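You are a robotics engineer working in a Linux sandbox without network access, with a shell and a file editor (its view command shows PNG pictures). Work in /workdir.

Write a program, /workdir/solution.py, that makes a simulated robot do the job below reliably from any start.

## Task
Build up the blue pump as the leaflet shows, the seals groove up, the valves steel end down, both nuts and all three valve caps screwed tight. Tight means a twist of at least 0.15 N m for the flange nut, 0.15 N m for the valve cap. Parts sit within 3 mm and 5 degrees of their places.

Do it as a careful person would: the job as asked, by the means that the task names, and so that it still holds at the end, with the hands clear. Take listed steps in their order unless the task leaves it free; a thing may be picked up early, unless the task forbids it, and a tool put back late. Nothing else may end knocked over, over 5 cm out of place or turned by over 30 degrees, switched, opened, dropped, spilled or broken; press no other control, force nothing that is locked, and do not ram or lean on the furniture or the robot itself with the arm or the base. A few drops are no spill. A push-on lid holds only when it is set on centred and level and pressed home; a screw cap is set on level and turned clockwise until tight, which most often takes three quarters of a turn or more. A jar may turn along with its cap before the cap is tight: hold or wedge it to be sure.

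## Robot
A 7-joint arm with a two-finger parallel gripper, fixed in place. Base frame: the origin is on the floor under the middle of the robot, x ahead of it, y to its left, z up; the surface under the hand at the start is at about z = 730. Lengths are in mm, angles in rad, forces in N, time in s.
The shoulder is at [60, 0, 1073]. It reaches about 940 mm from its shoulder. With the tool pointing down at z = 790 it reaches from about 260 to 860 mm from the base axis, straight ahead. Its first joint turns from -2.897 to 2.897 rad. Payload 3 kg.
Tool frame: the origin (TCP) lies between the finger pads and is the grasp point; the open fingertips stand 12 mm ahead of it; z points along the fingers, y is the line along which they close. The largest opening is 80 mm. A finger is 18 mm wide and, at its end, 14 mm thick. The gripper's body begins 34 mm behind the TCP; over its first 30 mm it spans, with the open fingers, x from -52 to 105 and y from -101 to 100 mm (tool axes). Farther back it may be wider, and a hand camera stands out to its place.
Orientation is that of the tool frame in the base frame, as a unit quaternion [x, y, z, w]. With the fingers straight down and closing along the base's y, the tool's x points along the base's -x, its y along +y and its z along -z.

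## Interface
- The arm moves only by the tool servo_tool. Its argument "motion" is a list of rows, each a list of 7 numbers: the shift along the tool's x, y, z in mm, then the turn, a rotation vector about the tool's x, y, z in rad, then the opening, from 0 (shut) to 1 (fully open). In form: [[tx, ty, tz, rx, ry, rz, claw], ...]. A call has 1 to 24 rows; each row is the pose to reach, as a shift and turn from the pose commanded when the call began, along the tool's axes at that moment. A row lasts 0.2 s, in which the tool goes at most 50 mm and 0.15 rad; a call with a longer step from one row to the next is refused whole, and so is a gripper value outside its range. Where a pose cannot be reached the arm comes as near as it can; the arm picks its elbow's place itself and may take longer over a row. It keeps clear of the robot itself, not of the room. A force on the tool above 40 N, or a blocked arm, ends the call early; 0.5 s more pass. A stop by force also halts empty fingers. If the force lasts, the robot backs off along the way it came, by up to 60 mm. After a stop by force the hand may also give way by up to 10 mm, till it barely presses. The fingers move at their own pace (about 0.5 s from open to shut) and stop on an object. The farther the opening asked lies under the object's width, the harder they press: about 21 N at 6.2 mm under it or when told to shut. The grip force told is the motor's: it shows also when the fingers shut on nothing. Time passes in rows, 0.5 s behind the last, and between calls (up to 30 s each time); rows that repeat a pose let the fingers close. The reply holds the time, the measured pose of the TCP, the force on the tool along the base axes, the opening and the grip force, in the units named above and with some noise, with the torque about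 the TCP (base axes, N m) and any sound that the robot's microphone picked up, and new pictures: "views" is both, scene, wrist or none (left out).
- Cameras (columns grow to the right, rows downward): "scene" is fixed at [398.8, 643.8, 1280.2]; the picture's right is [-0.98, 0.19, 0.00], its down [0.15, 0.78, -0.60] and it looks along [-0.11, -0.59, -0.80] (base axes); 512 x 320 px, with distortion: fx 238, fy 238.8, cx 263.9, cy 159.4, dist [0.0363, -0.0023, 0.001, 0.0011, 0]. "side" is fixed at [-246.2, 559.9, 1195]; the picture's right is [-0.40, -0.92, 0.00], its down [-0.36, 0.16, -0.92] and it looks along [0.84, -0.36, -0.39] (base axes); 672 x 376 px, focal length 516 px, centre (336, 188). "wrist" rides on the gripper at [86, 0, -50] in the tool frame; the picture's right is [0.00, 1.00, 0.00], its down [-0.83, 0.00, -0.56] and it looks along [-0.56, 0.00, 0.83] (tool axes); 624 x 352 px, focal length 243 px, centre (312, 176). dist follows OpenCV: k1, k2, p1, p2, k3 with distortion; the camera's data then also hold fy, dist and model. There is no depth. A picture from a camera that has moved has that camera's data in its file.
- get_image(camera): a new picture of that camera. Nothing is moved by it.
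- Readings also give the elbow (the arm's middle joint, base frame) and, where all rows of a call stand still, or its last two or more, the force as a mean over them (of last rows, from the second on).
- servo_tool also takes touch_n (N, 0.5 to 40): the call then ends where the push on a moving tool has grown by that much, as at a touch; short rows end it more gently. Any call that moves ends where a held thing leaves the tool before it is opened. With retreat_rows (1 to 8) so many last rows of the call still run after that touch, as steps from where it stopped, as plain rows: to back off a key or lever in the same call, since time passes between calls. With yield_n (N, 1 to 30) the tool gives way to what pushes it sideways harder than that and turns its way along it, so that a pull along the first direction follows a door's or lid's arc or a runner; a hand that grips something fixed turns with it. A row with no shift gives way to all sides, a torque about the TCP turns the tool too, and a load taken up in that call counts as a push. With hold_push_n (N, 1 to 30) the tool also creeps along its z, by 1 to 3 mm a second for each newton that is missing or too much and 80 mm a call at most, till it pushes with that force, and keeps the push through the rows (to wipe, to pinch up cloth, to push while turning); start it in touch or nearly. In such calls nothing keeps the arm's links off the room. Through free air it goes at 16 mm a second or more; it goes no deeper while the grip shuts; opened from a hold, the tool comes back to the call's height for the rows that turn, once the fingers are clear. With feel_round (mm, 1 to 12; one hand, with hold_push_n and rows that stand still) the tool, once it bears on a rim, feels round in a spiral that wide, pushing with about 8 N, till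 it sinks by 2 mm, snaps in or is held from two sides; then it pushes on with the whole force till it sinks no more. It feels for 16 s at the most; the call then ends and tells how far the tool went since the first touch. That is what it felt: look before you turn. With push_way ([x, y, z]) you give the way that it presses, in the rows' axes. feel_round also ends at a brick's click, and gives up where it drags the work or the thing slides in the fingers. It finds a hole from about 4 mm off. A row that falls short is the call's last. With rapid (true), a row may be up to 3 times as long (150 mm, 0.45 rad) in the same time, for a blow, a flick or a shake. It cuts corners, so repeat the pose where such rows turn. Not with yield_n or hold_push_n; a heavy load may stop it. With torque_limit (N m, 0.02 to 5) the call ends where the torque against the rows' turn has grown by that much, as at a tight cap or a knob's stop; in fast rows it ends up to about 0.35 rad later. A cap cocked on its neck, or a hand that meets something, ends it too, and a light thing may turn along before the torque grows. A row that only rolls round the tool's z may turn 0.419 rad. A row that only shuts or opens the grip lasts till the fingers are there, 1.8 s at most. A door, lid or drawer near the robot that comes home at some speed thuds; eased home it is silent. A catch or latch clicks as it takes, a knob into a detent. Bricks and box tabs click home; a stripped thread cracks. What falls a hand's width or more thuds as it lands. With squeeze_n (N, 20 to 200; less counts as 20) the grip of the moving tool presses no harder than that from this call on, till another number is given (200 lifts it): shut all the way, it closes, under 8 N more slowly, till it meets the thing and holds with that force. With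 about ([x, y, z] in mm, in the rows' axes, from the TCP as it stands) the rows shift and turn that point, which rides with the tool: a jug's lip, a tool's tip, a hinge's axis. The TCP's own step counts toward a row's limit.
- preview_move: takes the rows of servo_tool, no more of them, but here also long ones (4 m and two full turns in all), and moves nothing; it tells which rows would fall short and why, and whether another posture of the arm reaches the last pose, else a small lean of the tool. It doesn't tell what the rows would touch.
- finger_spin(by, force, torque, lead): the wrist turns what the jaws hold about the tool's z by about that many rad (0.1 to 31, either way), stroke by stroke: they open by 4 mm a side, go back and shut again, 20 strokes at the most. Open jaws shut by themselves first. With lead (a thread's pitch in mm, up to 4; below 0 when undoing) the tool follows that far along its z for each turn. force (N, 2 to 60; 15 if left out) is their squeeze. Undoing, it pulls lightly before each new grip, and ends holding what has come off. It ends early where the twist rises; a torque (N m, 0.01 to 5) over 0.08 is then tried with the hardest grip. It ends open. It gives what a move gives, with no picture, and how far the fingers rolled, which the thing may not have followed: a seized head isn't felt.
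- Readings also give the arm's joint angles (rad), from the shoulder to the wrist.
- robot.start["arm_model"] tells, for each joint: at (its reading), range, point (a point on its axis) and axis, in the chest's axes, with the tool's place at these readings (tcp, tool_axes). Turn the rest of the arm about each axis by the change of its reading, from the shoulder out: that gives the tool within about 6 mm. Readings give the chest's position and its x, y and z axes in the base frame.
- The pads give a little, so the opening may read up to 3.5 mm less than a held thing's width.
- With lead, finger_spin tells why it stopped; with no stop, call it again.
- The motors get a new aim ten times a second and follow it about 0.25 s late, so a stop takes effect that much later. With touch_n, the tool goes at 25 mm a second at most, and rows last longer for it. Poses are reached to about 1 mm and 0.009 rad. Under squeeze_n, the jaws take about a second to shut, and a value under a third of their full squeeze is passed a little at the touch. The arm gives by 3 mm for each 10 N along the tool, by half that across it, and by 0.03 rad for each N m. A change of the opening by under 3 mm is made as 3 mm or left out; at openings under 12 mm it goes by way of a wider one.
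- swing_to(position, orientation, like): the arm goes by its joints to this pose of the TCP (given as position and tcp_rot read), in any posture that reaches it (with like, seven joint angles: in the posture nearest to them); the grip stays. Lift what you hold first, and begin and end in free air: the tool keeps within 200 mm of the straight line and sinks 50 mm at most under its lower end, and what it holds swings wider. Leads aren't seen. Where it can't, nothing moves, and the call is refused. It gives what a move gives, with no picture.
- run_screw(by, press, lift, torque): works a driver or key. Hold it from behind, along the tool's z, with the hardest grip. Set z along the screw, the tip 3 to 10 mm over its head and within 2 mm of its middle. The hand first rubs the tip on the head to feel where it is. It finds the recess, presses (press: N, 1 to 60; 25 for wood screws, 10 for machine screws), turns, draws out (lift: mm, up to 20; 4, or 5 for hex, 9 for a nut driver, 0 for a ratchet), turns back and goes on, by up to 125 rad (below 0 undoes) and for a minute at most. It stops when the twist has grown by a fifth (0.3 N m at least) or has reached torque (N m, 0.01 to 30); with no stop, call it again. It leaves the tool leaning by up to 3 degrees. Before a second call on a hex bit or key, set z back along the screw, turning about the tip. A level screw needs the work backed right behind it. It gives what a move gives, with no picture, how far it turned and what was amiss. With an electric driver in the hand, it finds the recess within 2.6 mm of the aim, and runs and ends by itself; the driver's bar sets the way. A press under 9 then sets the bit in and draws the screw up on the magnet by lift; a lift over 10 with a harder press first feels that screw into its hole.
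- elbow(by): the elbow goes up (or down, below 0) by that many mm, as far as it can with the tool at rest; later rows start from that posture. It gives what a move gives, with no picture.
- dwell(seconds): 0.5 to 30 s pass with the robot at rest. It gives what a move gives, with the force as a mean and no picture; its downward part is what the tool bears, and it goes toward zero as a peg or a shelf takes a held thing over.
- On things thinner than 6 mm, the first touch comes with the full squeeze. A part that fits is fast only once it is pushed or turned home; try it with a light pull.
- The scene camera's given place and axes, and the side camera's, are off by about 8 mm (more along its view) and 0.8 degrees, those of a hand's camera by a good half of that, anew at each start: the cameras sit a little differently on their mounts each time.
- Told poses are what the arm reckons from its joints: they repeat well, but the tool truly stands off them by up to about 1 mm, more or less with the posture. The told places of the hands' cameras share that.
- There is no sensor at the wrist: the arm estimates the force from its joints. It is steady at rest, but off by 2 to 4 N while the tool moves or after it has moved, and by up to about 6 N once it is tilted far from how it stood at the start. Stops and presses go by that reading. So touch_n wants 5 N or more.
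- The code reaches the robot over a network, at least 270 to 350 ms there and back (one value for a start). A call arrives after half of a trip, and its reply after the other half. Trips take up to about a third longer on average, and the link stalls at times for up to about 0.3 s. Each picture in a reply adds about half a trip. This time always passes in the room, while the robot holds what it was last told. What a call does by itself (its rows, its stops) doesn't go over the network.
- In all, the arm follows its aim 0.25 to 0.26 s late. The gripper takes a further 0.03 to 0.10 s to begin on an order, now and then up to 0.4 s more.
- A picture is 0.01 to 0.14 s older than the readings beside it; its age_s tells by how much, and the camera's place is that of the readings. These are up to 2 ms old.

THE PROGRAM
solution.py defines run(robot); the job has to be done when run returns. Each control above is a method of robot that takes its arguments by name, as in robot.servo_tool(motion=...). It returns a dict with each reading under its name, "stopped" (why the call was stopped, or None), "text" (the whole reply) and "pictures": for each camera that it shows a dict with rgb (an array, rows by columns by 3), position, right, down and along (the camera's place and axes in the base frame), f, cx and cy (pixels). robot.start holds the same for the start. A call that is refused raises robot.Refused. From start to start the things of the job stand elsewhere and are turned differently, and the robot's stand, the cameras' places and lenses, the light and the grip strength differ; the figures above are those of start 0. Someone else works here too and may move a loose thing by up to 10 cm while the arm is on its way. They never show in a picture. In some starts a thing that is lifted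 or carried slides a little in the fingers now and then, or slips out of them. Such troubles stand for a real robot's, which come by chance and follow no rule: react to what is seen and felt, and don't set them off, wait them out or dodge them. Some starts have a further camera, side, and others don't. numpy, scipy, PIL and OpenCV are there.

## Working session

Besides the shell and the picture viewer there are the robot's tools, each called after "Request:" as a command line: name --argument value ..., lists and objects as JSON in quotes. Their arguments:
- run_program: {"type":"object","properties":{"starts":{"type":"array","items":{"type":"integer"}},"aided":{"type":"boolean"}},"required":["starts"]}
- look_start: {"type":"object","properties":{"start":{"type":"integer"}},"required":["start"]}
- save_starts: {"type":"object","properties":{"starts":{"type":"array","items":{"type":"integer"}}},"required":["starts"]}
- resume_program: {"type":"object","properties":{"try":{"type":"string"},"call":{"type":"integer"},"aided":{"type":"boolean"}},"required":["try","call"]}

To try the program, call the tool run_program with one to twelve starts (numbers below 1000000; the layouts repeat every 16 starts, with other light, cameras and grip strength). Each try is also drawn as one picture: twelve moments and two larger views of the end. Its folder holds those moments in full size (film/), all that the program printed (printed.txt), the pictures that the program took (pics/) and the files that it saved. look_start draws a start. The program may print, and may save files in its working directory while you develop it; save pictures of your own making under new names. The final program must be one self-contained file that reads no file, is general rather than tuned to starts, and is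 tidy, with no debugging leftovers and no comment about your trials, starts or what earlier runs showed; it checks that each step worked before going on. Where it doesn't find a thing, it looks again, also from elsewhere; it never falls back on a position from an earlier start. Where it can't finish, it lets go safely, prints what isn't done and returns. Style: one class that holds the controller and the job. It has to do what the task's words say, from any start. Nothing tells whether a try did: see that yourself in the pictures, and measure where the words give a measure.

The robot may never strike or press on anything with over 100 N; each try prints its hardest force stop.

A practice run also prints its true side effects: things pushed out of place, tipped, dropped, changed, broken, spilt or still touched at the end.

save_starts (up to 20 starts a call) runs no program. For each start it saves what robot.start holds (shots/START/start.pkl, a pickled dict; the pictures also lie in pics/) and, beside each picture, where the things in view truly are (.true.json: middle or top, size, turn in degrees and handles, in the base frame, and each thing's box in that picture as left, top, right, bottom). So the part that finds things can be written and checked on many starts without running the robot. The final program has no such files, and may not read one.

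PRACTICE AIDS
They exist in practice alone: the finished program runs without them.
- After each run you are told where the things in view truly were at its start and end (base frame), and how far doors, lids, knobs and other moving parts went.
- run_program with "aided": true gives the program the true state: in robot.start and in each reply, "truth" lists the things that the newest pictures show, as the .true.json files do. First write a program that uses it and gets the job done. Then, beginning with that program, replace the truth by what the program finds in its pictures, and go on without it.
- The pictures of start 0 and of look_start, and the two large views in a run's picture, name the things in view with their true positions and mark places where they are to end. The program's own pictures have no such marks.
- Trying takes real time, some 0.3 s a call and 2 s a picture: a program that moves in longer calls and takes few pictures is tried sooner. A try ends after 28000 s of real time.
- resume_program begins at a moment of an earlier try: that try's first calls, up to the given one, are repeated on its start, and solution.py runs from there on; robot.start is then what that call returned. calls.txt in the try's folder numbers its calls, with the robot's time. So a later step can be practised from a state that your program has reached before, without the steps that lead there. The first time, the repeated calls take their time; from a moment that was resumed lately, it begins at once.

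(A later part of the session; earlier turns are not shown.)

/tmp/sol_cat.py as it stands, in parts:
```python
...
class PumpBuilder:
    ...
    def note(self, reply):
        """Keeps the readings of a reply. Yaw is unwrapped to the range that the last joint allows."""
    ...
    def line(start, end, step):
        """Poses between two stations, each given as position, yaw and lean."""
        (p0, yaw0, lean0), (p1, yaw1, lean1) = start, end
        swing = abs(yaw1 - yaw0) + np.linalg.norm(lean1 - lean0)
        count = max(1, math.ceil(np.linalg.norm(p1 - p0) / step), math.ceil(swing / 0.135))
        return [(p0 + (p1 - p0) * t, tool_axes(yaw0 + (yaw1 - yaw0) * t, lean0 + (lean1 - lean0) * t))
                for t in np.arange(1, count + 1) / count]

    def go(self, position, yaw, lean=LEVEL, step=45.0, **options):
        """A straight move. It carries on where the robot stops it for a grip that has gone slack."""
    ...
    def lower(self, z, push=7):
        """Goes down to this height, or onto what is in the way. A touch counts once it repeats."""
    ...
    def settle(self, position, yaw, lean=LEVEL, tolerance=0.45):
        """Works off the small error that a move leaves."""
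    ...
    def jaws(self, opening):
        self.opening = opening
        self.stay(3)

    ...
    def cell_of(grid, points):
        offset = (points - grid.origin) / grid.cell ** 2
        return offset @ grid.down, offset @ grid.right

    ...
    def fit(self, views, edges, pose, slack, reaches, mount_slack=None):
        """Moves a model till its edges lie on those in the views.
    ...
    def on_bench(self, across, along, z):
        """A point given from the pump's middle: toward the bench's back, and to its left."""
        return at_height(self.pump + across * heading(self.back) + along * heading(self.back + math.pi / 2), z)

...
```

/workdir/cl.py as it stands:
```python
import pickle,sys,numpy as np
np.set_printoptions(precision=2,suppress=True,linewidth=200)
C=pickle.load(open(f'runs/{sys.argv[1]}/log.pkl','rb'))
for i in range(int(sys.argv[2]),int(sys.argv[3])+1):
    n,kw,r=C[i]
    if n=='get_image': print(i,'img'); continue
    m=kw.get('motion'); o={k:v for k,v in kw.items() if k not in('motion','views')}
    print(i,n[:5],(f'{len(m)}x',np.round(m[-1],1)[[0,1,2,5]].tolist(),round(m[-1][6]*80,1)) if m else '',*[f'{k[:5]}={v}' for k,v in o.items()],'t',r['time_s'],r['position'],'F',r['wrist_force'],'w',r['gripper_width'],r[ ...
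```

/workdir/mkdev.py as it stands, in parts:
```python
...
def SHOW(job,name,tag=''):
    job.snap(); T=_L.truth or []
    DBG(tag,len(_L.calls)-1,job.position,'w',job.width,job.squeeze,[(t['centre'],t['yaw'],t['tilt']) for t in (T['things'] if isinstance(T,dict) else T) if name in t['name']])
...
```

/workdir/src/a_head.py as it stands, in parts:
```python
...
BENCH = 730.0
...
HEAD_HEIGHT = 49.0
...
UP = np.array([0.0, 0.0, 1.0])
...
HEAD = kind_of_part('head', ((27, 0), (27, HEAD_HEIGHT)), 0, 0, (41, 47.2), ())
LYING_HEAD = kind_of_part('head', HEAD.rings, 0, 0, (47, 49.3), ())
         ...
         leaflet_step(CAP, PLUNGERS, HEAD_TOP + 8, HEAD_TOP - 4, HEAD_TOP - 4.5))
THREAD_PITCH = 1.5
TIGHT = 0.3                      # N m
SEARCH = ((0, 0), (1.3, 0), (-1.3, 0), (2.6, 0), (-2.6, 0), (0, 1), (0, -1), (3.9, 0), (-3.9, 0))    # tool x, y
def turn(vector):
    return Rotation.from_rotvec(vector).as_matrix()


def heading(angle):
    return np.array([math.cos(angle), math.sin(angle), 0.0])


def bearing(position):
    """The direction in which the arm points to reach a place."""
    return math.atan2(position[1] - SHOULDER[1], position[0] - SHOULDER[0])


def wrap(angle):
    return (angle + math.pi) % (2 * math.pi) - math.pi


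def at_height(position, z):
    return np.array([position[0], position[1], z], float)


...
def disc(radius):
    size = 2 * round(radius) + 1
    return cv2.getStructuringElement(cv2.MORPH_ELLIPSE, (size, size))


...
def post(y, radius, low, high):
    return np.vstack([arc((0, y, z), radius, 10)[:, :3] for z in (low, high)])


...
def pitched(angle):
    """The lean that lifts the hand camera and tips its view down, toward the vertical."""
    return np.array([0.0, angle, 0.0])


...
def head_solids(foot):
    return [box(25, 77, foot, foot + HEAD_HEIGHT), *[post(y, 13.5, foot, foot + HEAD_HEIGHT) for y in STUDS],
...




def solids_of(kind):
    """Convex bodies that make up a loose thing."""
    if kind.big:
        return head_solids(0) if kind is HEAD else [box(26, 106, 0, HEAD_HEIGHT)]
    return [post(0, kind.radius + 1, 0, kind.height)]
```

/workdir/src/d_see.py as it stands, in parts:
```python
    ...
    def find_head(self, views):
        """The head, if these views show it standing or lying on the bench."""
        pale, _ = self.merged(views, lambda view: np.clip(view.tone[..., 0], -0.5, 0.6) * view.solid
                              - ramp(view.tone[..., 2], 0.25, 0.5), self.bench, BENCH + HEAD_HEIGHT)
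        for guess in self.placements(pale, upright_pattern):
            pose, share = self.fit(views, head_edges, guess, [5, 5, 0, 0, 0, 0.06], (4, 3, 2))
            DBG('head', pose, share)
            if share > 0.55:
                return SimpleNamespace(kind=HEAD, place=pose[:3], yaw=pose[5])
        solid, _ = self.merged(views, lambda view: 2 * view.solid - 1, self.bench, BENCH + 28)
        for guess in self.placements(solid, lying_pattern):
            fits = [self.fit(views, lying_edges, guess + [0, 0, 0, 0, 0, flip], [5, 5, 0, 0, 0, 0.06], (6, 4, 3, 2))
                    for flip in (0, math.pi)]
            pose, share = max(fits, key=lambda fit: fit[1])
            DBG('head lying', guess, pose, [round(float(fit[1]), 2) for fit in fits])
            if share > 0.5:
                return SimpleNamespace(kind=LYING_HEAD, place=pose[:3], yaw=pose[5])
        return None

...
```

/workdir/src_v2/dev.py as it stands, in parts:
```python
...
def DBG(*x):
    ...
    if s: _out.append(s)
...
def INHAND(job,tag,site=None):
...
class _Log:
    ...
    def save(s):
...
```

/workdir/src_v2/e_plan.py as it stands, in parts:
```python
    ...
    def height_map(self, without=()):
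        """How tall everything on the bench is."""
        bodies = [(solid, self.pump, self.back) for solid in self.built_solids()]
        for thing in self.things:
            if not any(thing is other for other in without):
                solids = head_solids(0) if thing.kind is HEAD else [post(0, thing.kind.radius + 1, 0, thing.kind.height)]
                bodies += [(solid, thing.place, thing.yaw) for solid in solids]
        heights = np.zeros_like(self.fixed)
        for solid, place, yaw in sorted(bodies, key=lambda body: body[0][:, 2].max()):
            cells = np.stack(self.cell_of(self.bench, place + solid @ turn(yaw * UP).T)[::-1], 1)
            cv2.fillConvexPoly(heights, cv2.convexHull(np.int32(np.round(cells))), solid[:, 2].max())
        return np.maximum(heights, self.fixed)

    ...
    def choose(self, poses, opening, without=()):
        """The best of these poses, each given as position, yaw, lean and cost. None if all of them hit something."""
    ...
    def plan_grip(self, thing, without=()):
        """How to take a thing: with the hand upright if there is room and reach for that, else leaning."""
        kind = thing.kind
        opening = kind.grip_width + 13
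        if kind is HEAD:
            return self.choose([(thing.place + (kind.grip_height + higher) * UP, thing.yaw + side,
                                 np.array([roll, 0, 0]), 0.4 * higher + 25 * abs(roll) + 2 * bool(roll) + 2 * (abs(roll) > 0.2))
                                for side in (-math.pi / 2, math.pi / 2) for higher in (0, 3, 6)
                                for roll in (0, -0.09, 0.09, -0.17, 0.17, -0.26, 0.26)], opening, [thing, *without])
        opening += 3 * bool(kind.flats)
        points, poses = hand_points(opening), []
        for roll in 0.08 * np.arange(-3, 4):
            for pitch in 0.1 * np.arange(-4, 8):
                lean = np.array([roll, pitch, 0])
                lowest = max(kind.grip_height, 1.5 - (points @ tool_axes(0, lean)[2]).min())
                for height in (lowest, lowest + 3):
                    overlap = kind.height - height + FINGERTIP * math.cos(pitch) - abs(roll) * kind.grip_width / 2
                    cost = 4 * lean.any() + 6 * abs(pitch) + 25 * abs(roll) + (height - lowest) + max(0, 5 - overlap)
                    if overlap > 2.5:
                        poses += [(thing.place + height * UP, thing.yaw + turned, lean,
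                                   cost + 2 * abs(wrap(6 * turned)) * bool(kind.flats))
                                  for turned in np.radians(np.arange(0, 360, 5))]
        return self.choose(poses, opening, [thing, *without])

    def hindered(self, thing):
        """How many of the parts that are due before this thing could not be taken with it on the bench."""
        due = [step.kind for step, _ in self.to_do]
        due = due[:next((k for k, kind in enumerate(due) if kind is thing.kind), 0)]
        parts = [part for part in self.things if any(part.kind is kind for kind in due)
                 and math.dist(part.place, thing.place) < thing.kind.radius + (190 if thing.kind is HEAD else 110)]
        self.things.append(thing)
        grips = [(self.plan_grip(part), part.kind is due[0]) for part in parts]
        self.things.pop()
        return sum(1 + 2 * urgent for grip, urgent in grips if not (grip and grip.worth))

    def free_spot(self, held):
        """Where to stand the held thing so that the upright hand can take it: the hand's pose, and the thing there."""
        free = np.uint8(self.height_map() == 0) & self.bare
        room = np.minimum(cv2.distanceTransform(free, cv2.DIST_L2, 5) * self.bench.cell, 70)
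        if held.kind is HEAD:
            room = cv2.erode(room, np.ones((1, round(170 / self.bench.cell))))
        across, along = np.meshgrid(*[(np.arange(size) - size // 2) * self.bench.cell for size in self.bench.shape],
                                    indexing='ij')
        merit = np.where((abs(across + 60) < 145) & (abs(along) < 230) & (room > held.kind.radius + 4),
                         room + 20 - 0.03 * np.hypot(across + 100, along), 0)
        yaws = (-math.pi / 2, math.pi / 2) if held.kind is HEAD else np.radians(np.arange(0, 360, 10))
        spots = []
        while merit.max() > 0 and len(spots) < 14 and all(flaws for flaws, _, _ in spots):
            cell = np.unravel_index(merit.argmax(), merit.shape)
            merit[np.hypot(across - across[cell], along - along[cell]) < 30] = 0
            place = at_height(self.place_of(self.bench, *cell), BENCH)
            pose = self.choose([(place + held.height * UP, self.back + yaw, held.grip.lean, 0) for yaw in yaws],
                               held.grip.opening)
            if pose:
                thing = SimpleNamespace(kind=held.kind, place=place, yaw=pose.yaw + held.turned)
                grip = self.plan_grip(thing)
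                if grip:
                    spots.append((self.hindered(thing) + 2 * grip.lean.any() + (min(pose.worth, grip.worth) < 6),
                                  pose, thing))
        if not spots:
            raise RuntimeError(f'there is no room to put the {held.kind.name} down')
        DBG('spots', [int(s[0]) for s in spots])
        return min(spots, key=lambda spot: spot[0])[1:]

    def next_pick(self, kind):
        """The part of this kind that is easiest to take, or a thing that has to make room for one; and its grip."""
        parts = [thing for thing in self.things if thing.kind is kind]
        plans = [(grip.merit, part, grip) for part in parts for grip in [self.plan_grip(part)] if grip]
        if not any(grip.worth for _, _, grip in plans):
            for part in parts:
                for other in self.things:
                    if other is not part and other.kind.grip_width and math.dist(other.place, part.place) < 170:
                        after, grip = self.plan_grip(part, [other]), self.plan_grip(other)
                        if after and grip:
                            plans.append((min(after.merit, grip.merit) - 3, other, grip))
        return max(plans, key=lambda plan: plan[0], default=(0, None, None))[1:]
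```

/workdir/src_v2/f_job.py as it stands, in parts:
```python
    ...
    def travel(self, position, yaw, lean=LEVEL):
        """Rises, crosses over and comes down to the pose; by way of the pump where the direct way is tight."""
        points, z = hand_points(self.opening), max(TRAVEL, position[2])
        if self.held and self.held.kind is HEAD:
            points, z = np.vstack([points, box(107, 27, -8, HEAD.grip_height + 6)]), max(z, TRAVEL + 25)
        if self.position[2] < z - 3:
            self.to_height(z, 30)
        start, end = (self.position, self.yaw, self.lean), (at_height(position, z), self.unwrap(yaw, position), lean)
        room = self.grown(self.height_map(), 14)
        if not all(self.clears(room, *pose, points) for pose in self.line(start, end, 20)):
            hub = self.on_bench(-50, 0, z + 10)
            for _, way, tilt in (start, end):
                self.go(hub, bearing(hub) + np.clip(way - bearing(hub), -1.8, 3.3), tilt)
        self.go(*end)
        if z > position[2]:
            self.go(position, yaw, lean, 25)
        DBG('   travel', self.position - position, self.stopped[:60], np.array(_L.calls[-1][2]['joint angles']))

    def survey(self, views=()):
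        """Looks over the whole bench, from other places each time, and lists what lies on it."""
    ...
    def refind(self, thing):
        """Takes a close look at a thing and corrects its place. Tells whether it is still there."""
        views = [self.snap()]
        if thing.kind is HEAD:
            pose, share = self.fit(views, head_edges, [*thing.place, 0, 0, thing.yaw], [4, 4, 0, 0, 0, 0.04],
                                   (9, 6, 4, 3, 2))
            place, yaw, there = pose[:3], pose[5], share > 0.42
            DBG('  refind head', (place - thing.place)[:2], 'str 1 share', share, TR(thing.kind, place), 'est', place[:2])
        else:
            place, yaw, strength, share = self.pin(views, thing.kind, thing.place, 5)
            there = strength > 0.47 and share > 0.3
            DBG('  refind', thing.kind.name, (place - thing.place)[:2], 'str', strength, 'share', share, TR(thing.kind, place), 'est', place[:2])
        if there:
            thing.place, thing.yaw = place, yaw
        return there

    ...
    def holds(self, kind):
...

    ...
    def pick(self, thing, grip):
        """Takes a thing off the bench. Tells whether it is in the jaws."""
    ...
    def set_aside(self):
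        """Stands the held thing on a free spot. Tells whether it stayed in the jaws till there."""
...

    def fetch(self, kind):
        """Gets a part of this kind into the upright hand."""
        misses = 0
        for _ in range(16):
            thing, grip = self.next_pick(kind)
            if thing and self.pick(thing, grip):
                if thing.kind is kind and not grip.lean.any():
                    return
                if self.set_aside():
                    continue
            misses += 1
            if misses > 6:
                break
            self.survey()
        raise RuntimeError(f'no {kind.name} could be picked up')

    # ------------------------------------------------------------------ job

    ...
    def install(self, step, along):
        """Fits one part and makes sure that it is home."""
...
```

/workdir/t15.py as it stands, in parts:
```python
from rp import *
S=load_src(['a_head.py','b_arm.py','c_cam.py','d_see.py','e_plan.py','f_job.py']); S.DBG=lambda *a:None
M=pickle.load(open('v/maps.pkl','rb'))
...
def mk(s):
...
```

```bash
cd /workdir && cat > ed.py <<'E'
def sub(f,a,b):
    s=open('/workdir/src/'+f).read(); assert s.count(a)==1,(f,a,s.count(a)); open('/workdir/src/'+f,'w').write(s.replace(a,b))
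def between(f,a,b,new):
    s=open('/workdir/src/'+f).read(); i=s.index(a); j=s.index(b,i) if b else len(s); open('/workdir/src/'+f,'w').write(s[:i]+new+s[j:])
E
python3 - <<'E'
from ed import *
sub('d_see.py',"            if share > 0.5:\n                return SimpleNamespace(kind=LYING","            if share > 0.42:\n                return SimpleNamespace(kind=LYING")
sub('a_head.py',"THREAD_PITCH = 1.5\n","TIPPING = 0.75                   # the roll at which the head nearly balances on the rim of its foot\nTHREAD_PITCH = 1.5\n")
sub('e_plan.py',"""                solids = head_solids(0) if thing.kind is HEAD else [post(0, thing.kind.radius + 1, 0, thing.kind.height)]
                bodies += [(solid, thing.place, thing.yaw) for solid in solids]
""","""                bodies += [(solid, thing.place, thing.yaw) for solid in solids_of(thing.kind)]
""")
between('e_plan.py',"        if kind is HEAD:\n            return self.choose(","        opening += 3 *","""        if kind.big:
            return self.choose([(thing.place + (kind.grip_height + higher) * UP, thing.yaw + side,
                                 np.array([roll, 0, 0]), 0.4 * higher + 25 * abs(roll) + 2 * math.ceil(abs(roll) / 0.2))
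                                for side in (-math.pi / 2, math.pi / 2) for higher in ((0, 3, 6) if kind is HEAD else [0])
                                for roll in (0, -0.09, 0.09, -0.17, 0.17, -0.26, 0.26)], opening, [thing, *without])
""")
sub('e_plan.py',"(190 if thing.kind is HEAD else 110)","(190 if thing.kind.big else 110)")
sub('e_plan.py',"        if held.kind is HEAD:\n            room","        if held.kind.big:\n            room")
sub('e_plan.py',"if held.kind is HEAD else np.radians","if held.kind.big else np.radians")
sub('e_plan.py',"""    def next_pick(self, kind):""",'''    def tipping_pose(self, held):
        """A pose of the hand, leaning away from the robot or sideways, in which the head that it holds lying stands
        on the rim of its foot. None if there is no room."""
        free = cv2.erode(np.uint8(self.height_map() == 0) & self.bare, disc(3))
        footprint = np.array([(x, y, 0) for x in range(-45, 46, 10) for y in range(-105, 106, 10)])
        lean = np.array([math.copysign(TIPPING, math.sin(held.turned)), 0, 0])
        from_rim = turn([0, -TIPPING, 0]) @ [HEAD_HEIGHT / 2, 0, held.height - 2]
        poses = []
        for across in range(-200, -40, 8):
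            for along in range(-200, 201, 16):
                rim = self.on_bench(across, along, BENCH)
                for top in self.back + np.radians(np.arange(60, 301, 15)):
                    cells = np.round(self.cell_of(self.bench, rim + footprint @ turn(top * UP).T)).astype(int)
                    if math.cos(top - bearing(rim)) < 0.3 and free[tuple(cells)].all():
                        poses.append((rim + turn(top * UP) @ from_rim, top - held.turned, lean,
                                      0.01 * math.hypot(across + 130, along)))
        return self.choose(poses, HEAD_HEIGHT + 4)

    def next_pick(self, kind):''')
sub('e_plan.py',"parts = [thing for thing in self.things if thing.kind is kind]","parts = [thing for thing in self.things if thing.kind.name == kind.name]")

sub('f_job.py',"self.held and self.held.kind is HEAD:","self.held and self.held.kind.big:")
sub('f_job.py',"""        if thing.kind is HEAD:
            pose, share = self.fit(views, head_edges, [*thing.place, 0, 0, thing.yaw], [4, 4, 0, 0, 0, 0.04],
                                   (9, 6, 4, 3, 2))
            place, yaw, there = pose[:3], pose[5], share > 0.42
""","""        if thing.kind.big:
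            edges, least = (head_edges, 0.42) if thing.kind is HEAD else (lying_edges, 0.3)
            pose, share = self.fit(views, edges, [*thing.place, 0, 0, thing.yaw], [4, 4, 0, 0, 0, 0.04], (9, 6, 4, 3, 2))
            place, yaw, there = pose[:3], pose[5], share > least
""")
between('f_job.py',"    def fetch(self, kind):","    # ------------------------------------------------------------------ job",'''    def draw_clear(self, head):
        """Draws the lying head a little away from the pump, with a fingertip behind its tube in each gap."""
        away = head.yaw + math.pi * (heading(head.yaw) @ (head.place - self.pump) < 0)
        start = at_height(head.place + 15 * heading(head.yaw) - 17 * heading(away), BENCH + 51.5)
        pose = self.choose([(start, away + math.pi, pitched(-pitch), 10 * pitch) for pitch in (0, 0.15, 0.3)], 36, [head])
        DBG('draw', head.place, pose)
        if pose and (self.pump - head.place) @ heading(self.back) < 130:
            self.opening = pose.opening
            self.travel(start + 25 * UP, pose.yaw, pose.lean)
            self.settle(start + 25 * UP, pose.yaw, pose.lean)
            self.lower(start[2])
            self.go(self.position + 35 * heading(away), pose.yaw, pose.lean, 4, touch_n=20)

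    def stand_up(self):
        """Rolls the head, held lying, onto the rim of its foot and pushes it on till it drops upright.
        Tells whether there was room for that."""
        pose = self.tipping_pose(self.held)
        DBG('tipping', len(_L.calls), pose)
        if not pose:
            return False
        self.travel(pose.position + 20 * UP, pose.yaw, pose.lean)
        self.settle(pose.position + 20 * UP, pose.yaw, pose.lean)
        DBG(INHAND(self, 'tipping'))
        if self.holds(LYING_HEAD):
            self.lower(pose.position[2] - 3, 6)
            self.opening = pose.opening
            self.go(self.position - 30 * heading(pose.yaw + self.held.turned) + 17 * UP, pose.yaw, 0.6 * pose.lean, 2)
        self.held = None
        return True

    def fetch(self, kind):
        """Gets a part of this kind into the upright hand."""
        misses = 0
        for _ in range(20):
            thing, grip = self.next_pick(kind)
            lying = next((other for other in self.things if other.kind is LYING_HEAD), None)
            if lying and not (grip and grip.worth):
                self.draw_clear(lying)
            elif thing and self.pick(thing, grip):
                if thing.kind is kind and not grip.lean.any():
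                    return
                if not (thing is lying and self.stand_up()) and self.set_aside():
                    continue
            misses += 1
            if misses > 8:
                break
            self.survey()
        raise RuntimeError(f'no {kind.name} could be picked up')

''')
E
cat > t25.py <<'E'
from t15 import *
import time
NS=types.SimpleNamespace; ims=[]
for s in M:
    job=mk(s); job.things=[t for t in job.things if t.kind not in (S.DOWEL,S.RETAINER,S.SEAL)] if 0 else [t for t in job.things if not any(t.kind is k for k in (S.DOWEL,S.RETAINER,S.SEAL))]
    job.to_do=job.to_do[8:]
    h=[t for t in job.things if t.kind is S.HEAD][0]; job.things=[t for t in job.things if t is not h]; out=[]
    im=cv2.cvtColor((255*np.sqrt(np.clip(job.height_map()/300,0,1))).astype(np.uint8),cv2.COLOR_GRAY2RGB)
    for side in (1,-1):
        yaw=h.yaw if np.cos(h.yaw-job.back)*side>0 else h.yaw+np.pi
        ly=NS(kind=S.LYING_HEAD,place=h.place+50*S.heading(yaw),yaw=yaw)
        def reach(): return max((ly.place+k*100*S.heading(yaw+np.pi/2)-job.pump)@S.heading(job.back) for k in (-1,1))
        while reach()>-78: ly.place=ly.place-2*S.heading(job.back)
        others=job.things; job.things=[t for t in others if not (abs((t.place-ly.place)@S.heading(yaw))<36 and abs((t.place-ly.place)@S.heading(yaw+np.pi/2))<115)]+[ly]
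        log=[round((ly.place-job.pump)@S.heading(job.back)),'hit',len(others)+1-len(job.things)]; t=time.time()
        for n in range(4):
            x,g=job.next_pick(S.HEAD)
            if g and g.worth: break
            away=ly.yaw+np.pi*(S.heading(ly.yaw)@(ly.place-job.pump)<0)
            start=S.at_height(ly.place+15*S.heading(ly.yaw)-17*S.heading(away),781.5)
            p=job.choose([(start,away+np.pi,S.pitched(-p),10*p) for p in (0,.15,.3)],36,[ly]); log.append(('draw',p and (p.worth,p.lean[1]))); ly.place=ly.place+32*S.heading(away)
        log.append((x and x.kind.name,g and (g.worth,float(g.lean[0]))))
        if g and x is ly:
            job.things=job.things[:-1]; held=NS(kind=S.LYING_HEAD,height=47,turned=ly.yaw-g.yaw)
            p=job.tipping_pose(held)
            if p:
                top=p.yaw+held.turned; log.append((p.worth,round(np.degrees(S.wrap(top-job.back)))))
                a,b=[job.cell_of(job.bench,p.position+k*105*S.heading(top+np.pi/2)) for k in (-1,1)]; c=job.cell_of(job.bench,p.position); e=job.cell_of(job.bench,p.position-150*S.heading(top))
                col=(0,255,0) if side>0 else (255,160,0)
                cv2.line(im,(int(a[1]),int(a[0])),(int(b[1]),int(b[0])),col,3); cv2.line(im,(int(c[1]),int(c[0])),(int(e[1]),int(e[0])),col,1)
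            else: log.append('NO ROOM')
        print(s,side,str(log).replace('np.float64',''),round(time.time()-t,1),flush=True); job.things=others
    ims.append(im[::-1,::-1])
Image.fromarray(np.vstack([np.hstack(ims[i:i+4]) for i in (0,4,8,12)])).resize((1323,1053)).save('v/m.png')
E
python3 t25.py
```

```text
0 1 [-155, 'hit', 0, ('head', (12, 0.0)), (12, -75)] 0.3
0 -1 [-255, 'hit', 0, ('head', (12, 0.0)), (12, 105)] 0.3
1 1 [-98, 'hit', 0, ('draw', (10, (0.0))), ('head', (11.5, 0.0)), (12, -75)] 0.5
1 -1 [-160, 'hit', 0, ('head', (12, 0.0)), (12, -165)] 0.3
2 1 [-109, 'hit', 0, ('head', (10, -0.17)), (12, -75)] 0.3
2 -1 [-157, 'hit', 1, ('head', (12, 0.0)), (12, 105)] 0.3
3 1 [-137, 'hit', 1, ('head', (12, 0.0)), (12, -75)] 0.3
3 -1 [-234, 'hit', 0, ('head', (12, 0.0)), (12, -165)] 0.3
4 1 [-101, 'hit', 0, ('head', (11.5, -0.26)), (12, -60)] 0.2
4 -1 [-139, 'hit', 1, ('head', (12, 0.0)), (12, -165)] 0.3
5 1 [-106, 'hit', 0, ('head', (8.5, -0.26)), (12, -75)] 0.3
5 -1 [-153, 'hit', 0, ('head', (12, 0.0)), (12, 105)] 0.3
6 1 [-82, 'hit', 0, ('draw', None), ('head', (6, 0.0)), (12, -75)] 0.3
6 -1 [-178, 'hit', 0, ('head', (12, 0.0)), (12, -165)] 0.3
7 1 [-98, 'hit', 0, ('head', (8.5, -0.17)), (12, -60)] 0.3
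7 -1 [-178, 'hit', 1, ('head', (12, 0.0)), (12, -165)] 0.3
8 1 [-115, 'hit', 1, ('head', (10, -0.17)), (12, -60)] 0.3
8 -1 [-174, 'hit', 0, ('head', (12, 0.0)), (12, -165)] 0.3
9 1 [-86, 'hit', 0, ('draw', None), ('head', (6, 0.0)), (12, -90)] 1.6
9 -1 [-186, 'hit', 0, ('head', (12, 0.0)), (12, 105)] 0.3
10 1 [-87, 'hit', 0, ('draw', (0, (0.0))), ('head', (6, 0.0)), (12, -75)] 0.3
10 -1 [-149, 'hit', 0, ('head', (12, 0.0)), (12, 105)] 0.3
11 1 [-123, 'hit', 0, ('head', (11.5, 0.0)), (12, -60)] 0.3
11 -1 [-215, 'hit', 0, ('head', (12, 0.0)), (12, -165)] 0.3
12 1 [-137, 'hit', 0, ('head', (12, 0.0)), (12, -75)] 0.3
12 -1 [-231, 'hit', 0, ('head', (12, 0.0)), (12, -165)] 0.3
13 1 [-84, 'hit', 0, ('draw', None), ('head', (6, 0.0)), (12, -60)] 0.4
13 -1 [-172, 'hit', 1, ('head', (12, 0.0)), (12, -165)] 0.3
14 1 [-85, 'hit', 0, ('draw', (0, (0.0))), ('head', (8.5, -0.09)), (12, -75)] 0.3
14 -1 [-185, 'hit', 1, ('head', (12, 0.0)), (12, 105)] 0.3
15 1 [-88, 'hit', 0, ('draw', (0, (0.0))), ('head', (6, 0.0)), (12, -75)] 0.4
15 -1 [-175, 'hit', 1, ('head', (12, 0.0)), (12, -165)] 0.3
```

View /workdir/v/m.png

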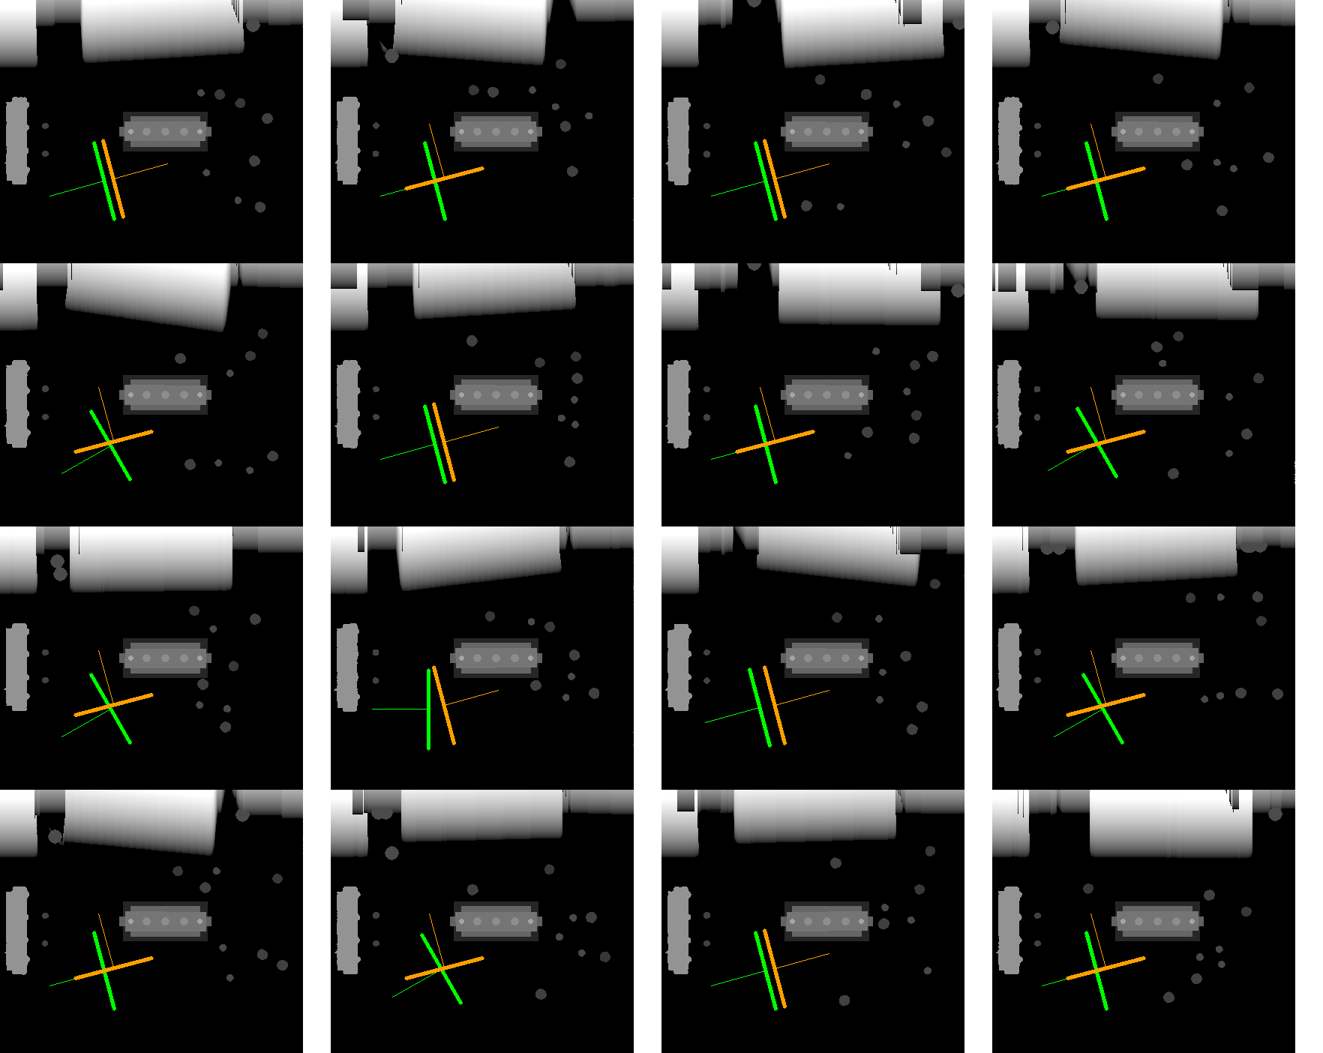

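```bash
cd /workdir && python3 - <<'E'
from ed import *
between('f_job.py',"        start = at_height(head.place + 15","    def stand_up",'''        start = at_height(head.place + 15 * heading(head.yaw) - 16.5 * heading(away), BENCH + 51.5)
        pose = self.choose([(start + 8 * heading(away), away + math.pi, pitched(-pitch), 10 * pitch)
                            for pitch in (0, 0.15, 0.3)], 36, [head])
        DBG('draw', head.place, pose)
        if pose and (self.pump - head.place) @ heading(self.back) < 130:
            self.opening = pose.opening
            self.travel(start + 40 * UP, pose.yaw, pose.lean)
            self.settle(start + 40 * UP, pose.yaw, pose.lean)
            self.lower(start[2])
            self.go(self.position + 35 * heading(away), pose.yaw, pose.lean, 4, touch_n=20)

''')
E
cat > x/a.py <<'E'
def DEV(job):
    job.held=None; job.survey()
    step,along=job.to_do[0]; DBG(step.kind.name)
    job.install(step,along); SHOW(job,'head','end')
E
python3 mkdev.py 026_start31 479 x/a.py
```

```text
98083
```

Request:
resume_program --try "026_start31" --call 479 --aided true

```text
start 31: the program crashed; ended at 1302 s after 360 calls; force stops 0; side effects: none; picture: runs/039_start31/film.png
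truly, at the start (base frame, mm): alloy pump head middle [421.0, 313.0, 755.0], turned 130.0 degrees; hollow dowel middle [514.0, 299.0, 736.0], turned -142.0 degrees; hollow dowel middle [529.0, 511.0, 736.0], turned 84.0 degrees; seal retainer middle [393.0, 664.0, 735.0], turned 101.0 degrees; cup seal middle [326.0, 445.0, 734.0], turned 34.0 degrees; cage valve middle [580.0, 170.0, 742.0], turned -64.0 degrees; seal retainer middle [581.0, 460.0, 735.0], turned -118.0 degrees; cup seal middle [308.0, 334.0, 734.0], turned -60.0 degrees; cage valve middle [605.0, 202.0, 742.0], turned -13.0 degrees; seal retainer middle [423.0, 517.0, 735.0], turned -89.0 degrees; cup seal middle [271.0, 482.0, 734.0], turned -174.0 degrees; cage valve middle [554.0, 224.0, 742.0], turned 36.0 degrees; flange nut middle [472.0, 564.0, 737.0], turned 138.0 degrees; flange nut middle [727.0, 223.0, 737.0], turned 66.0 degrees; valve cap middle [419.0, 205.0, 739.0], turned -23.0 degrees; valve cap middle [507.0, 189.0, 739.0], turned -76.0 degrees
truly, at the end (base frame, mm): alloy pump head middle [359.0, 379.0, 753.0], turned 59.0 degrees; hollow dowel middle [476.0, 436.0, 800.0], turned -54.0 degrees; hollow dowel middle [606.0, 306.0, 800.0], turned -171.0 degrees; seal retainer middle [541.0, 371.0, 799.0], turned 111.0 degrees; cup seal middle [541.0, 371.0, 808.0], turned 69.0 degrees; cage valve middle [580.0, 170.0, 742.0], turned -64.0 degrees; seal retainer middle [506.0, 407.0, 799.0], turned -47.0 degrees; cup seal middle [506.0, 407.0, 808.0], turned 26.0 degrees; cage valve middle [605.0, 202.0, 742.0], turned -13.0 degrees; seal retainer middle [577.0, 336.0, 799.0], turned -39.0 degrees; cup seal middle [576.0, 336.0, 808.0], turned -154.0 degrees; cage valve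 middle [554.0, 224.0, 742.0], turned 36.0 degrees; flange nut middle [472.0, 564.0, 737.0], turned 138.0 degrees; flange nut middle [727.0, 223.0, 737.0], turned 66.0 degrees; valve cap middle [419.0, 205.0, 739.0], turned -23.0 degrees; valve cap middle [507.0, 189.0, 739.0], turned -76.0 degrees
Traceback (most recent call last):
  File "solution.py", line 1422, in run
    try: _run(_L)
         ~~~~^^^^
  File "solution.py", line 1446, in _run
    job=PumpBuilder(robot); SETUP(job); DEV(job)
                                        ~~~^^^^^
  File "solution.py", line 1450, in DEV
    job.install(step,along); SHOW(job,'head','end')
    ~~~~~~~~~~~^^^^^^^^^^^^
  File "solution.py", line 1299, in install
    self.fetch(kind)
    ~~~~~~~~~~^^^^^^
  File "solution.py", line 1192, in fetch
    raise RuntimeError(f'no {kind.name} could be picked up')
RuntimeError: no head could be picked up
```

```bash
cd /workdir && grep -v -e tilted -e '^head \[' -e '^head merits' runs/039_start31/out.txt | cut -c1-220
```

```text
   travel [ 0.1   0.58 -0.4 ]  [ 1.11  0.25 -0.47  2.17  0.17  0.75 -0.26]
head lying [430.46 357.73 730.     0.     0.     0.75] [432.77 358.9  730.     0.     0.     0.78] [0.58, 0.3]
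things nut(727,224) nut(471,565) val(605,204) cap(420,207) cap(687,324) val(581,171) cap(507,191) val(554,226) str(271,557)1.5 str(325,609)1.5 unk(506,283)1.4 unk(637,308)1.4 unk(518,846)1.4 unk(583,824)1.4 hea(433,359)
head
draw [432.77 358.9  730.  ] namespace(position=array([449.4 , 375.51, 781.5 ]), yaw=np.float64(7.068029799828838), lean=array([ 0.  , -0.15,  0.  ]), opening=36, merit=np.float64(8.113803929225137), worth=10)
   travel [ 0.74  0.24 -0.7 ]  [ 1.12  0.43 -0.3   2.3   0.42  0.29 -0.33]
   lower 0.5 False [-0.8  0.   0.8]
   travel [1.   1.28 0.7 ]  [ 1.18  0.26 -0.54  2.17  0.2   0.76 -0.29]
head lying [410.74 337.86 730.     0.     0.     0.75] [412.22 339.62 730.     0.     0.     0.78] [0.57, 0.3]
things nut(727,224) val(605,203) nut(471,565) val(580,171) val(553,225) cap(687,324) cap(507,190) cap(419,207) str(271,557)1.5 str(323,609)1.5 unk(944,361)1.4 hea(412,340)
pick 62 head [412.22 339.62] yaw 2.35 [-0.17  0.    0.  ] 10
   travel [-0.12 -0.42 -0.2 ]  [ 0.93  0.28 -0.13  2.53  0.18  0.17 -1.73]
  refind head [-1.58  0.87] str 1 share 0.58 true [412.0, 339.0, 753.0] yaw 135.0 tilt 85 z [727.0, 779.0] est [410.64 340.49]
  down [ 0.16 -0.59 -0.8 ] 
  shut [-0.14  0.21  0.1 ] 49.2 24.1 
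  inhand shut #76 w 49.2 f 24.1 tool [ 2.91  2.18 24.09] tilt 86 yaw 134.0
tipping 78 namespace(position=array([331.54, 394.86, 779.7 ]), yaw=np.float64(7.337471526066649), lean=array([-0.75,  0.  ,  0.  ]), opening=53.0, merit=np.float64(10.127815677418495), worth=12)
   travel [0.86 0.14 0.7 ]  [ 1.14  0.44  0.02  2.3  -1.1   0.87  1.04]
  inhand tipping #82 w 49.2 f 24.2 tool [ 2.18  1.88 24.61] tilt 52 yaw 60.0
   lower 3.8 True [-1.  -0.2 -3.1]
   lower 3.8 True [-1.7  0.1 -3.4]
   travel [0.8  0.38 0.2 ]  [ 0.6   0.22  0.05  2.17 -0.01  0.75 -0.13]
head lying [348.34 382.87 730.     0.     0.    -0.5 ] [349.17 382.01 730.     0.     0.    -0.5 ] [0.36, 0.27]
head lying [348.34 382.87 730.     0.     0.    -0.57] [348.72 382.25 730.     0.     0.    -0.58] [0.39, 0.26]
head lying [345.51 382.85 730.     0.     0.    -0.43] [346.74 384.26 730.     0.     0.    -0.43] [0.32, 0.27]
head lying [348.33 385.69 730.     0.     0.    -0.64] [346.52 383.47 730.     0.     0.    -0.63] [0.36, 0.26]
head lying [254.05 622.91 730.     0.     0.    -0.78] [255.01 622.26 730.     0.     0.    -0.78] [0.34, 0.34]
head lying [255.47 621.5  730.     0.     0.     2.29] [256.   621.83 730.     0.     0.     5.43] [0.28, 0.33]
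head lying [344.09 384.26 730.     0.     0.    -0.36] [343.73 384.81 730.     0.     0.     2.78] [0.27, 0.28]
head lying [255.47 621.5  730.     0.     0.    -0.71] [255.81 621.42 730.     0.     0.    -0.71] [0.3, 0.3]
things nut(727,224) nut(471,565) val(605,203) val(554,225) val(581,171) cap(420,207) cap(688,324) cap(506,191) str(272,556)1.5 str(324,608)1.5 unk(291,305)1.4 unk(179,542)1.4 unk(563,809)1.4
   travel [ 0.7  -0.32  0.5 ]  [ 0.59  0.22  0.05  2.17 -0.02  0.75 -0.13]
head lying [348.34 382.87 730.     0.     0.    -0.5 ] [349.13 382.22 730.     0.     0.    -0.49] [0.36, 0.26]
head lying [349.75 384.29 730.     0.     0.    -0.57] [351.32 381.03 730.     0.     0.    -0.53] [0.67, 0.29]
things nut(727,224) nut(471,565) val(554,225) val(581,171) val(605,203) cap(420,207) cap(687,325) cap(506,191) str(271,557)1.5 str(324,610)1.5 unk(637,308)1.4 unk(513,842)1.4 unk(584,822)1.4 hea(351,381)
pick 140 head [351.32 381.03] yaw 1.04 [0 0 0] 12
   travel [ 0.18 -0.53  0.4 ]  [ 0.75  0.28  0.15  2.46 -0.11  0.41 -0.04]
  refind head [0.57 1.53] str 1 share 0.6 true [352.0, 380.0, 753.0] yaw 59.0 tilt 85 z [727.0, 779.0] est [351.89 382.56]
  down [ 0.01  0.54 -0.5 ] 
  shut [-0.19  0.54 -0.4 ] 49.5 24.2 
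  inhand shut #150 w 49.5 f 24.2 tool [ 2.5 -1.9 23.6] tilt 86 yaw 59.0
tipping 152 namespace(position=array([331.83, 394.69, 779.33]), yaw=np.float64(7.332305444365228), lean=array([-0.75,  0.  ,  0.  ]), opening=53.0, merit=np.float64(10.12558699784182), worth=12)
  !! 154 [332.0, 395.2, 815.1] 0.0 stopped in row 6: the held thing left the tool; the commanded pose is 
   travel [-0.13 -0.09  0.27]  [ 0.9   0.46  0.26  2.29 -1.18  0.96  1.08]
  inhand tipping #156 w 0.0 f 16.7 tool [ 1.8  21.44 43.71] tilt 85 yaw 60.0
   travel [0.4  0.78 0.8 ]  [ 0.44  0.23  0.21  2.17 -0.07  0.75 -0.09]
head lying [338.41 389.9  730.     0.     0.    -0.5 ] [338.04 389.74 730.     0.     0.    -0.52] [0.32, 0.27]
head lying [339.82 391.32 730.     0.     0.    -0.57] [340.5  388.61 730.     0.     0.    -0.57] [0.4, 0.26]
head lying [338.41 389.9  730.     0.     0.    -0.43] [339.2  389.79 730.     0.     0.    -0.44] [0.3, 0.27]
head lying [339.82 391.32 730.     0.     0.    -0.64] [338.94 389.05 730.     0.     0.    -0.62] [0.35, 0.25]
head lying [256.89 620.09 730.     0.     0.    -0.78] [256.58 620.64 730.     0.     0.     2.34] [0.3, 0.31]
head lying [337.   388.48 730.     0.     0.    -0.36] [336.81 389.82 730.     0.     0.     2.78] [0.26, 0.26]
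head lying [256.89 620.09 730.     0.     0.     2.29] [257.51 620.56 730.     0.     0.     5.43] [0.33, 0.34]
head lying [258.3  621.51 730.     0.     0.    -0.71] [258.09 622.02 730.     0.     0.    -0.71] [0.34, 0.3]
things val(605,203) val(554,225) nut(471,565) nut(726,224) val(581,171) cap(688,324) cap(507,190) cap(419,207) str(272,556)1.5 str(324,608)1.5 unk(279,313)1.4 unk(315,295)1.4 unk(350,359)1.4 unk(179,542)1.4 unk(409,455)1
   travel [ 1.3   0.78 -0.4 ]  [ 0.41  0.23  0.24  2.17 -0.08  0.75 -0.08]
head lying [339.83 388.49 730.     0.     0.    -0.5 ] [340.82 388.06 730.     0.     0.    -0.5 ] [0.35, 0.27]
head lying [341.24 389.91 730.     0.     0.    -0.57] [341.49 387.29 730.     0.     0.    -0.55] [0.46, 0.28]
things nut(726,224) val(605,203) nut(471,565) val(554,225) cap(420,207) val(580,171) cap(688,324) cap(507,191) str(272,556)1.5 str(324,608)1.5 unk(319,299)1.4 unk(179,542)1.4 unk(637,308)1.4 unk(562,805)1.4 hea(341,387)
pick 211 head [341.49 387.29] yaw 1.02 [0 0 0] 12
   travel [ 0.11  0.31 -0.5 ]  [ 0.55  0.3   0.36  2.46 -0.25  0.41  0.1 ]
  refind head [2.13 1.14] str 1 share 0.56 true [343.0, 386.0, 753.0] yaw 60.0 tilt 85 z [727.0, 779.0] est [343.62 388.43]
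  down [0.78 0.27 0.2 ] 
  shut [ 0.08 -0.03 -0.5 ] 49.5 23.5 
  inhand shut #227 w 49.5 f 23.5 tool [ 1.93 -1.6  23.49] tilt 86 yaw 59.0
tipping 229 namespace(position=array([348.71, 434.33, 779.26]), yaw=np.float64(7.307532836621508), lean=array([-0.75,  0.  ,  0.  ]), opening=53.0, merit=np.float64(9.89339887987593), worth=12)
   travel [-0.91 -1.23  0.14]  [ 0.8   0.56  0.39  2.14 -1.18  1.07  1.05]
  inhand tipping #233 w 48.8 f 22.6 tool [ 2.84  0.46 25.7 ] tilt 47 yaw 59.0
   lower 4.44 True [-1.5 -0.5 -2.6]
   lower 4.44 True [-1.5 -0.3 -2.3]
   travel [ 0.8  -0.52  0.  ]  [ 0.16  0.25  0.49  2.18 -0.17  0.75 -0.02]
head lying [370.83 416.9  730.     0.     0.    -0.57] [373.74 415.61 730.     0.     0.    -0.55] [0.67, 0.25]
things nut(727,224) nut(471,565) val(554,225) val(581,171) val(605,203) cap(420,207) cap(688,324) cap(506,190) str(272,556)1.5 str(325,609)1.5 unk(637,308)1.4 unk(513,842)1.4 unk(581,825)1.4 hea(374,416)
pick 264 head [373.74 415.61] yaw 1.02 [0 0 0] 12
   travel [ 0.76 -0.51  0.1 ]  [ 0.36  0.42  0.52  2.3  -0.43  0.52  0.2 ]
  refind head [1.04 1.54] str 1 share 0.59 true [374.0, 415.0, 753.0] yaw 59.0 tilt 85 z [727.0, 779.0] est [374.78 417.15]
  down [ 0.32 -0.15  0.1 ] 
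  shut [-0.58  0.55 -0.3 ] 49.5 23.4 
  inhand shut #276 w 49.5 f 23.4 tool [ 2.44 -1.11 23.7 ] tilt 85 yaw 58.0
tipping 278 namespace(position=array([331.77, 394.73, 779.41]), yaw=np.float64(7.332902956721496), lean=array([-0.75,  0.  ,  0.  ]), opening=53.0, merit=np.float64(10.125814885115501), worth=12)
   travel [ 0.13  0.67 -0.11]  [ 0.61  0.52  0.56  2.28 -1.29  1.09  1.12]
  inhand tipping #282 w 48.8 f 22.6 tool [ 2.63 -0.32 25.56] tilt 47 yaw 60.0
   lower 4.29 True [-1.   0.5 -2.5]
   lower 4.29 True [-1.5  0.6 -2.5]
   travel [ 0.2  -0.42  0.6 ]  [ 0.02  0.27  0.63  2.17 -0.23  0.76  0.02]
head lying [352.6  378.64 730.     0.     0.    -0.5 ] [354.43 378.68 730.     0.     0.    -0.5 ] [0.35, 0.29]
head lying [354.01 380.06 730.     0.     0.    -0.57] [355.08 377.84 730.     0.     0.    -0.54] [0.5, 0.27]
things nut(727,224) val(605,203) val(554,225) val(581,170) nut(471,564) cap(687,324) cap(507,190) cap(419,207) str(271,555)1.5 str(324,608)1.5 unk(637,308)1.4 unk(947,361)1.4 hea(355,378)
pick 313 head [355.08 377.84] yaw 1.03 [0 0 0] 12
   travel [ 0.22 -0.84 -0.4 ]  [ 0.16  0.37  0.67  2.44 -0.52  0.46  0.25]
  refind head [ 0.54 -0.64] str 1 share 0.52 true [356.0, 378.0, 753.0] yaw 60.0 tilt 85 z [727.0, 779.0] est [355.61 377.2 ]
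  down [ 0.19 -0.2   0.2 ] 
  shut [-0.01  0.1   0.4 ] 49.5 24.2 
  inhand shut #320 w 49.5 f 24.2 tool [-0.46 -1.25 24.41] tilt 86 yaw 60.0
tipping 322 namespace(position=array([331.36, 394.97, 779.92]), yaw=np.float64(7.321228762752234), lean=array([-0.75,  0.  ,  0.  ]), opening=53.0, merit=np.float64(10.119481658972834), worth=12)
   travel [ 0.24 -1.37 -0.22]  [ 0.42  0.6   0.76  2.27 -1.37  1.2   1.15]
  inhand tipping #330 w 48.8 f 22.9 tool [ 0.31  0.2  26.45] tilt 47 yaw 59.0
   lower 4.28 True [-0.9  1.7 -2.8]
   lower 4.18 True [-0.9  2.  -2.6]
   travel [ 0.6  -0.52  0.2 ]  [-0.37  0.43  1.04  2.15 -0.5   0.83  0.2 ]
head lying [355.42 381.48 730.     0.     0.    -0.57] [356.68 380.91 730.     0.     0.    -0.58] [0.4, 0.28]
head lying [355.42 381.48 730.     0.     0.    -0.5 ] [357.04 380.9  730.     0.     0.    -0.5 ] [0.35, 0.26]
head lying [352.59 381.47 730.     0.     0.    -0.43] [353.2  383.57 730.     0.     0.    -0.45] [0.34, 0.27]
head lying [355.42 381.48 730.     0.     0.    -0.64] [354.66 381.45 730.     0.     0.    -0.63] [0.35, 0.26]
head lying [255.47 621.5  730.     0.     0.    -0.78] [256.07 622.29 730.     0.     0.    -0.78] [0.33, 0.3]
head lying [255.47 621.5  730.     0.     0.     2.29] [255.54 621.46 730.     0.     0.     2.29] [0.31, 0.31]
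head lying [352.59 381.47 730.     0.     0.    -0.36] [352.81 383.63 730.     0.     0.    -0.37] [0.28, 0.27]
head lying [255.47 621.5  730.     0.     0.    -0.71] [255.3  620.77 730.     0.     0.    -0.71] [0.32, 0.3]
things nut(726,224) val(605,203) val(554,225) nut(471,564) val(581,171) cap(420,206) cap(688,324) cap(507,190) str(272,556)1.5 str(324,608)1.5 unk(179,542)1.4 unk(423,447)1.4 unk(564,808)1.4
wall 587.37 cpu 27.77
```

```bash
cd /workdir && python3 cl.py 039_start31 281 287 j | cut -c1-250; python3 cl.py 038_start31 66 74 | cut -c1-200; cat > x/a.py <<'E'
def DEV(job):
    job.note(job.robot.start)
    SHOW(job,'head',f'start {job.force}')
    p0,yaw,lean=job.position.copy(),job.yaw,job.lean.copy(); d=heading(yaw-math.pi/2)
    job.jaws(53); SHOW(job,'head',f'open {job.force}')
    for k in range(1,9):
        s=k/12
        job.go(p0+s*(-30*d+17*UP),yaw,lean*(1-0.4*s),2)
        SHOW(job,'head',f'{k} {job.force}')
E
python3 mkdev.py 026_start31 479 x/a.py
```

```text
281 servo ('1x', [0.5, -0.2, 0.1, 0.0], 0.0) t 1173.7 [331.9, 395.1, 799.4] F [-0.9, 1.4, -5.4] w 48.8 22.6 [ 0.61  0.52  0.56  2.28 -1.29  1.09  1.12] 
282 img
283 servo ('12x', [-0.1, 15.7, 16.8, -0.0], 0.0) touch=6 t 1177.4 [331.7, 394.6, 780.7] F [-1.0, 0.5, -2.5] w 48.8 22.7 [ 0.63  0.57  0.53  2.26 -1.32  1.08  1.15] row 12: the force on the tool changed b
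284 servo ('3x', [0.0, 2.9, 3.1, 0.0], 0.0) touch=6 t 1179.0 [331.8, 394.4, 780.7] F [-1.5, 0.6, -2.5] w 48.8 22.6 [ 0.63  0.57  0.53  2.26 -1.32  1.08  1.15] row 3: the force on the tool changed by
285 servo ('18x', [-0.0, 10.4, -32.9, 0.0], 53.0) t 1183.4 [306.9, 409.5, 797.9] F [0.0, 0.1, -0.8] w 53.1 0.1 [ 0.47  0.48  0.63  2.33 -1.15  0.81  0.98] 
286 servo ('5x', [-0.4, -57.4, -119.0, 0.0], 53.0) t 1185.3 [306.1, 408.9, 929.3] F [-0.6, 1.0, -0.9] w 53.1 0.0 [ 0.34  0.08  0.81  2.4  -0.69  0.86  0.61] 
287 servo ('6x', [-36.3, -188.3, 90.5, 0.3], 53.0) t 1187.5 [505.7, 336.4, 930.6] F [-1.7, -0.4, -1.2] w 53.1 0.1 [ 0.02  0.27  0.63  2.17 -0.23  0.76  0.02] 
66 servo ('1x', [-0.1, -0.7, 0.3, -0.0], 0.0) t 799.3 [367.5, 297.2, 791.5] F [-0.5, 0.4, -5.2] w 48.8 23.3 
67 img
68 servo ('8x', [-0.0, -9.2, 10.8, -0.0], 0.0) touch=6 t 802.4 [367.7, 297.4, 780.6] F [0.2, -0.2, -4.3] w 48.8 23.0 row 8: the force on the tool changed by
69 servo ('2x', [0.0, -2.1, 2.5, 0.0], 0.0) touch=6 t 804.0 [367.6, 297.3, 780.6] F [0.4, -0.2, -3.5] w 48.8 23.0 row 2: the force on the tool changed by
70 img
71 servo ('5x', [0.1, -7.8, -8.9, 0.0], 58.2) t 806.9 [375.7, 305.2, 783.0] F [-1.6, -1.2, 1.5] w 58.4 1.0 
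72 img
73 servo ('5x', [-0.1, -8.3, -8.8, 0.0], 65.5) t 809.3 [384.3, 313.9, 785.9] F [-0.5, -0.3, -1.3] w 65.3 0.0 
74 img
98303
```

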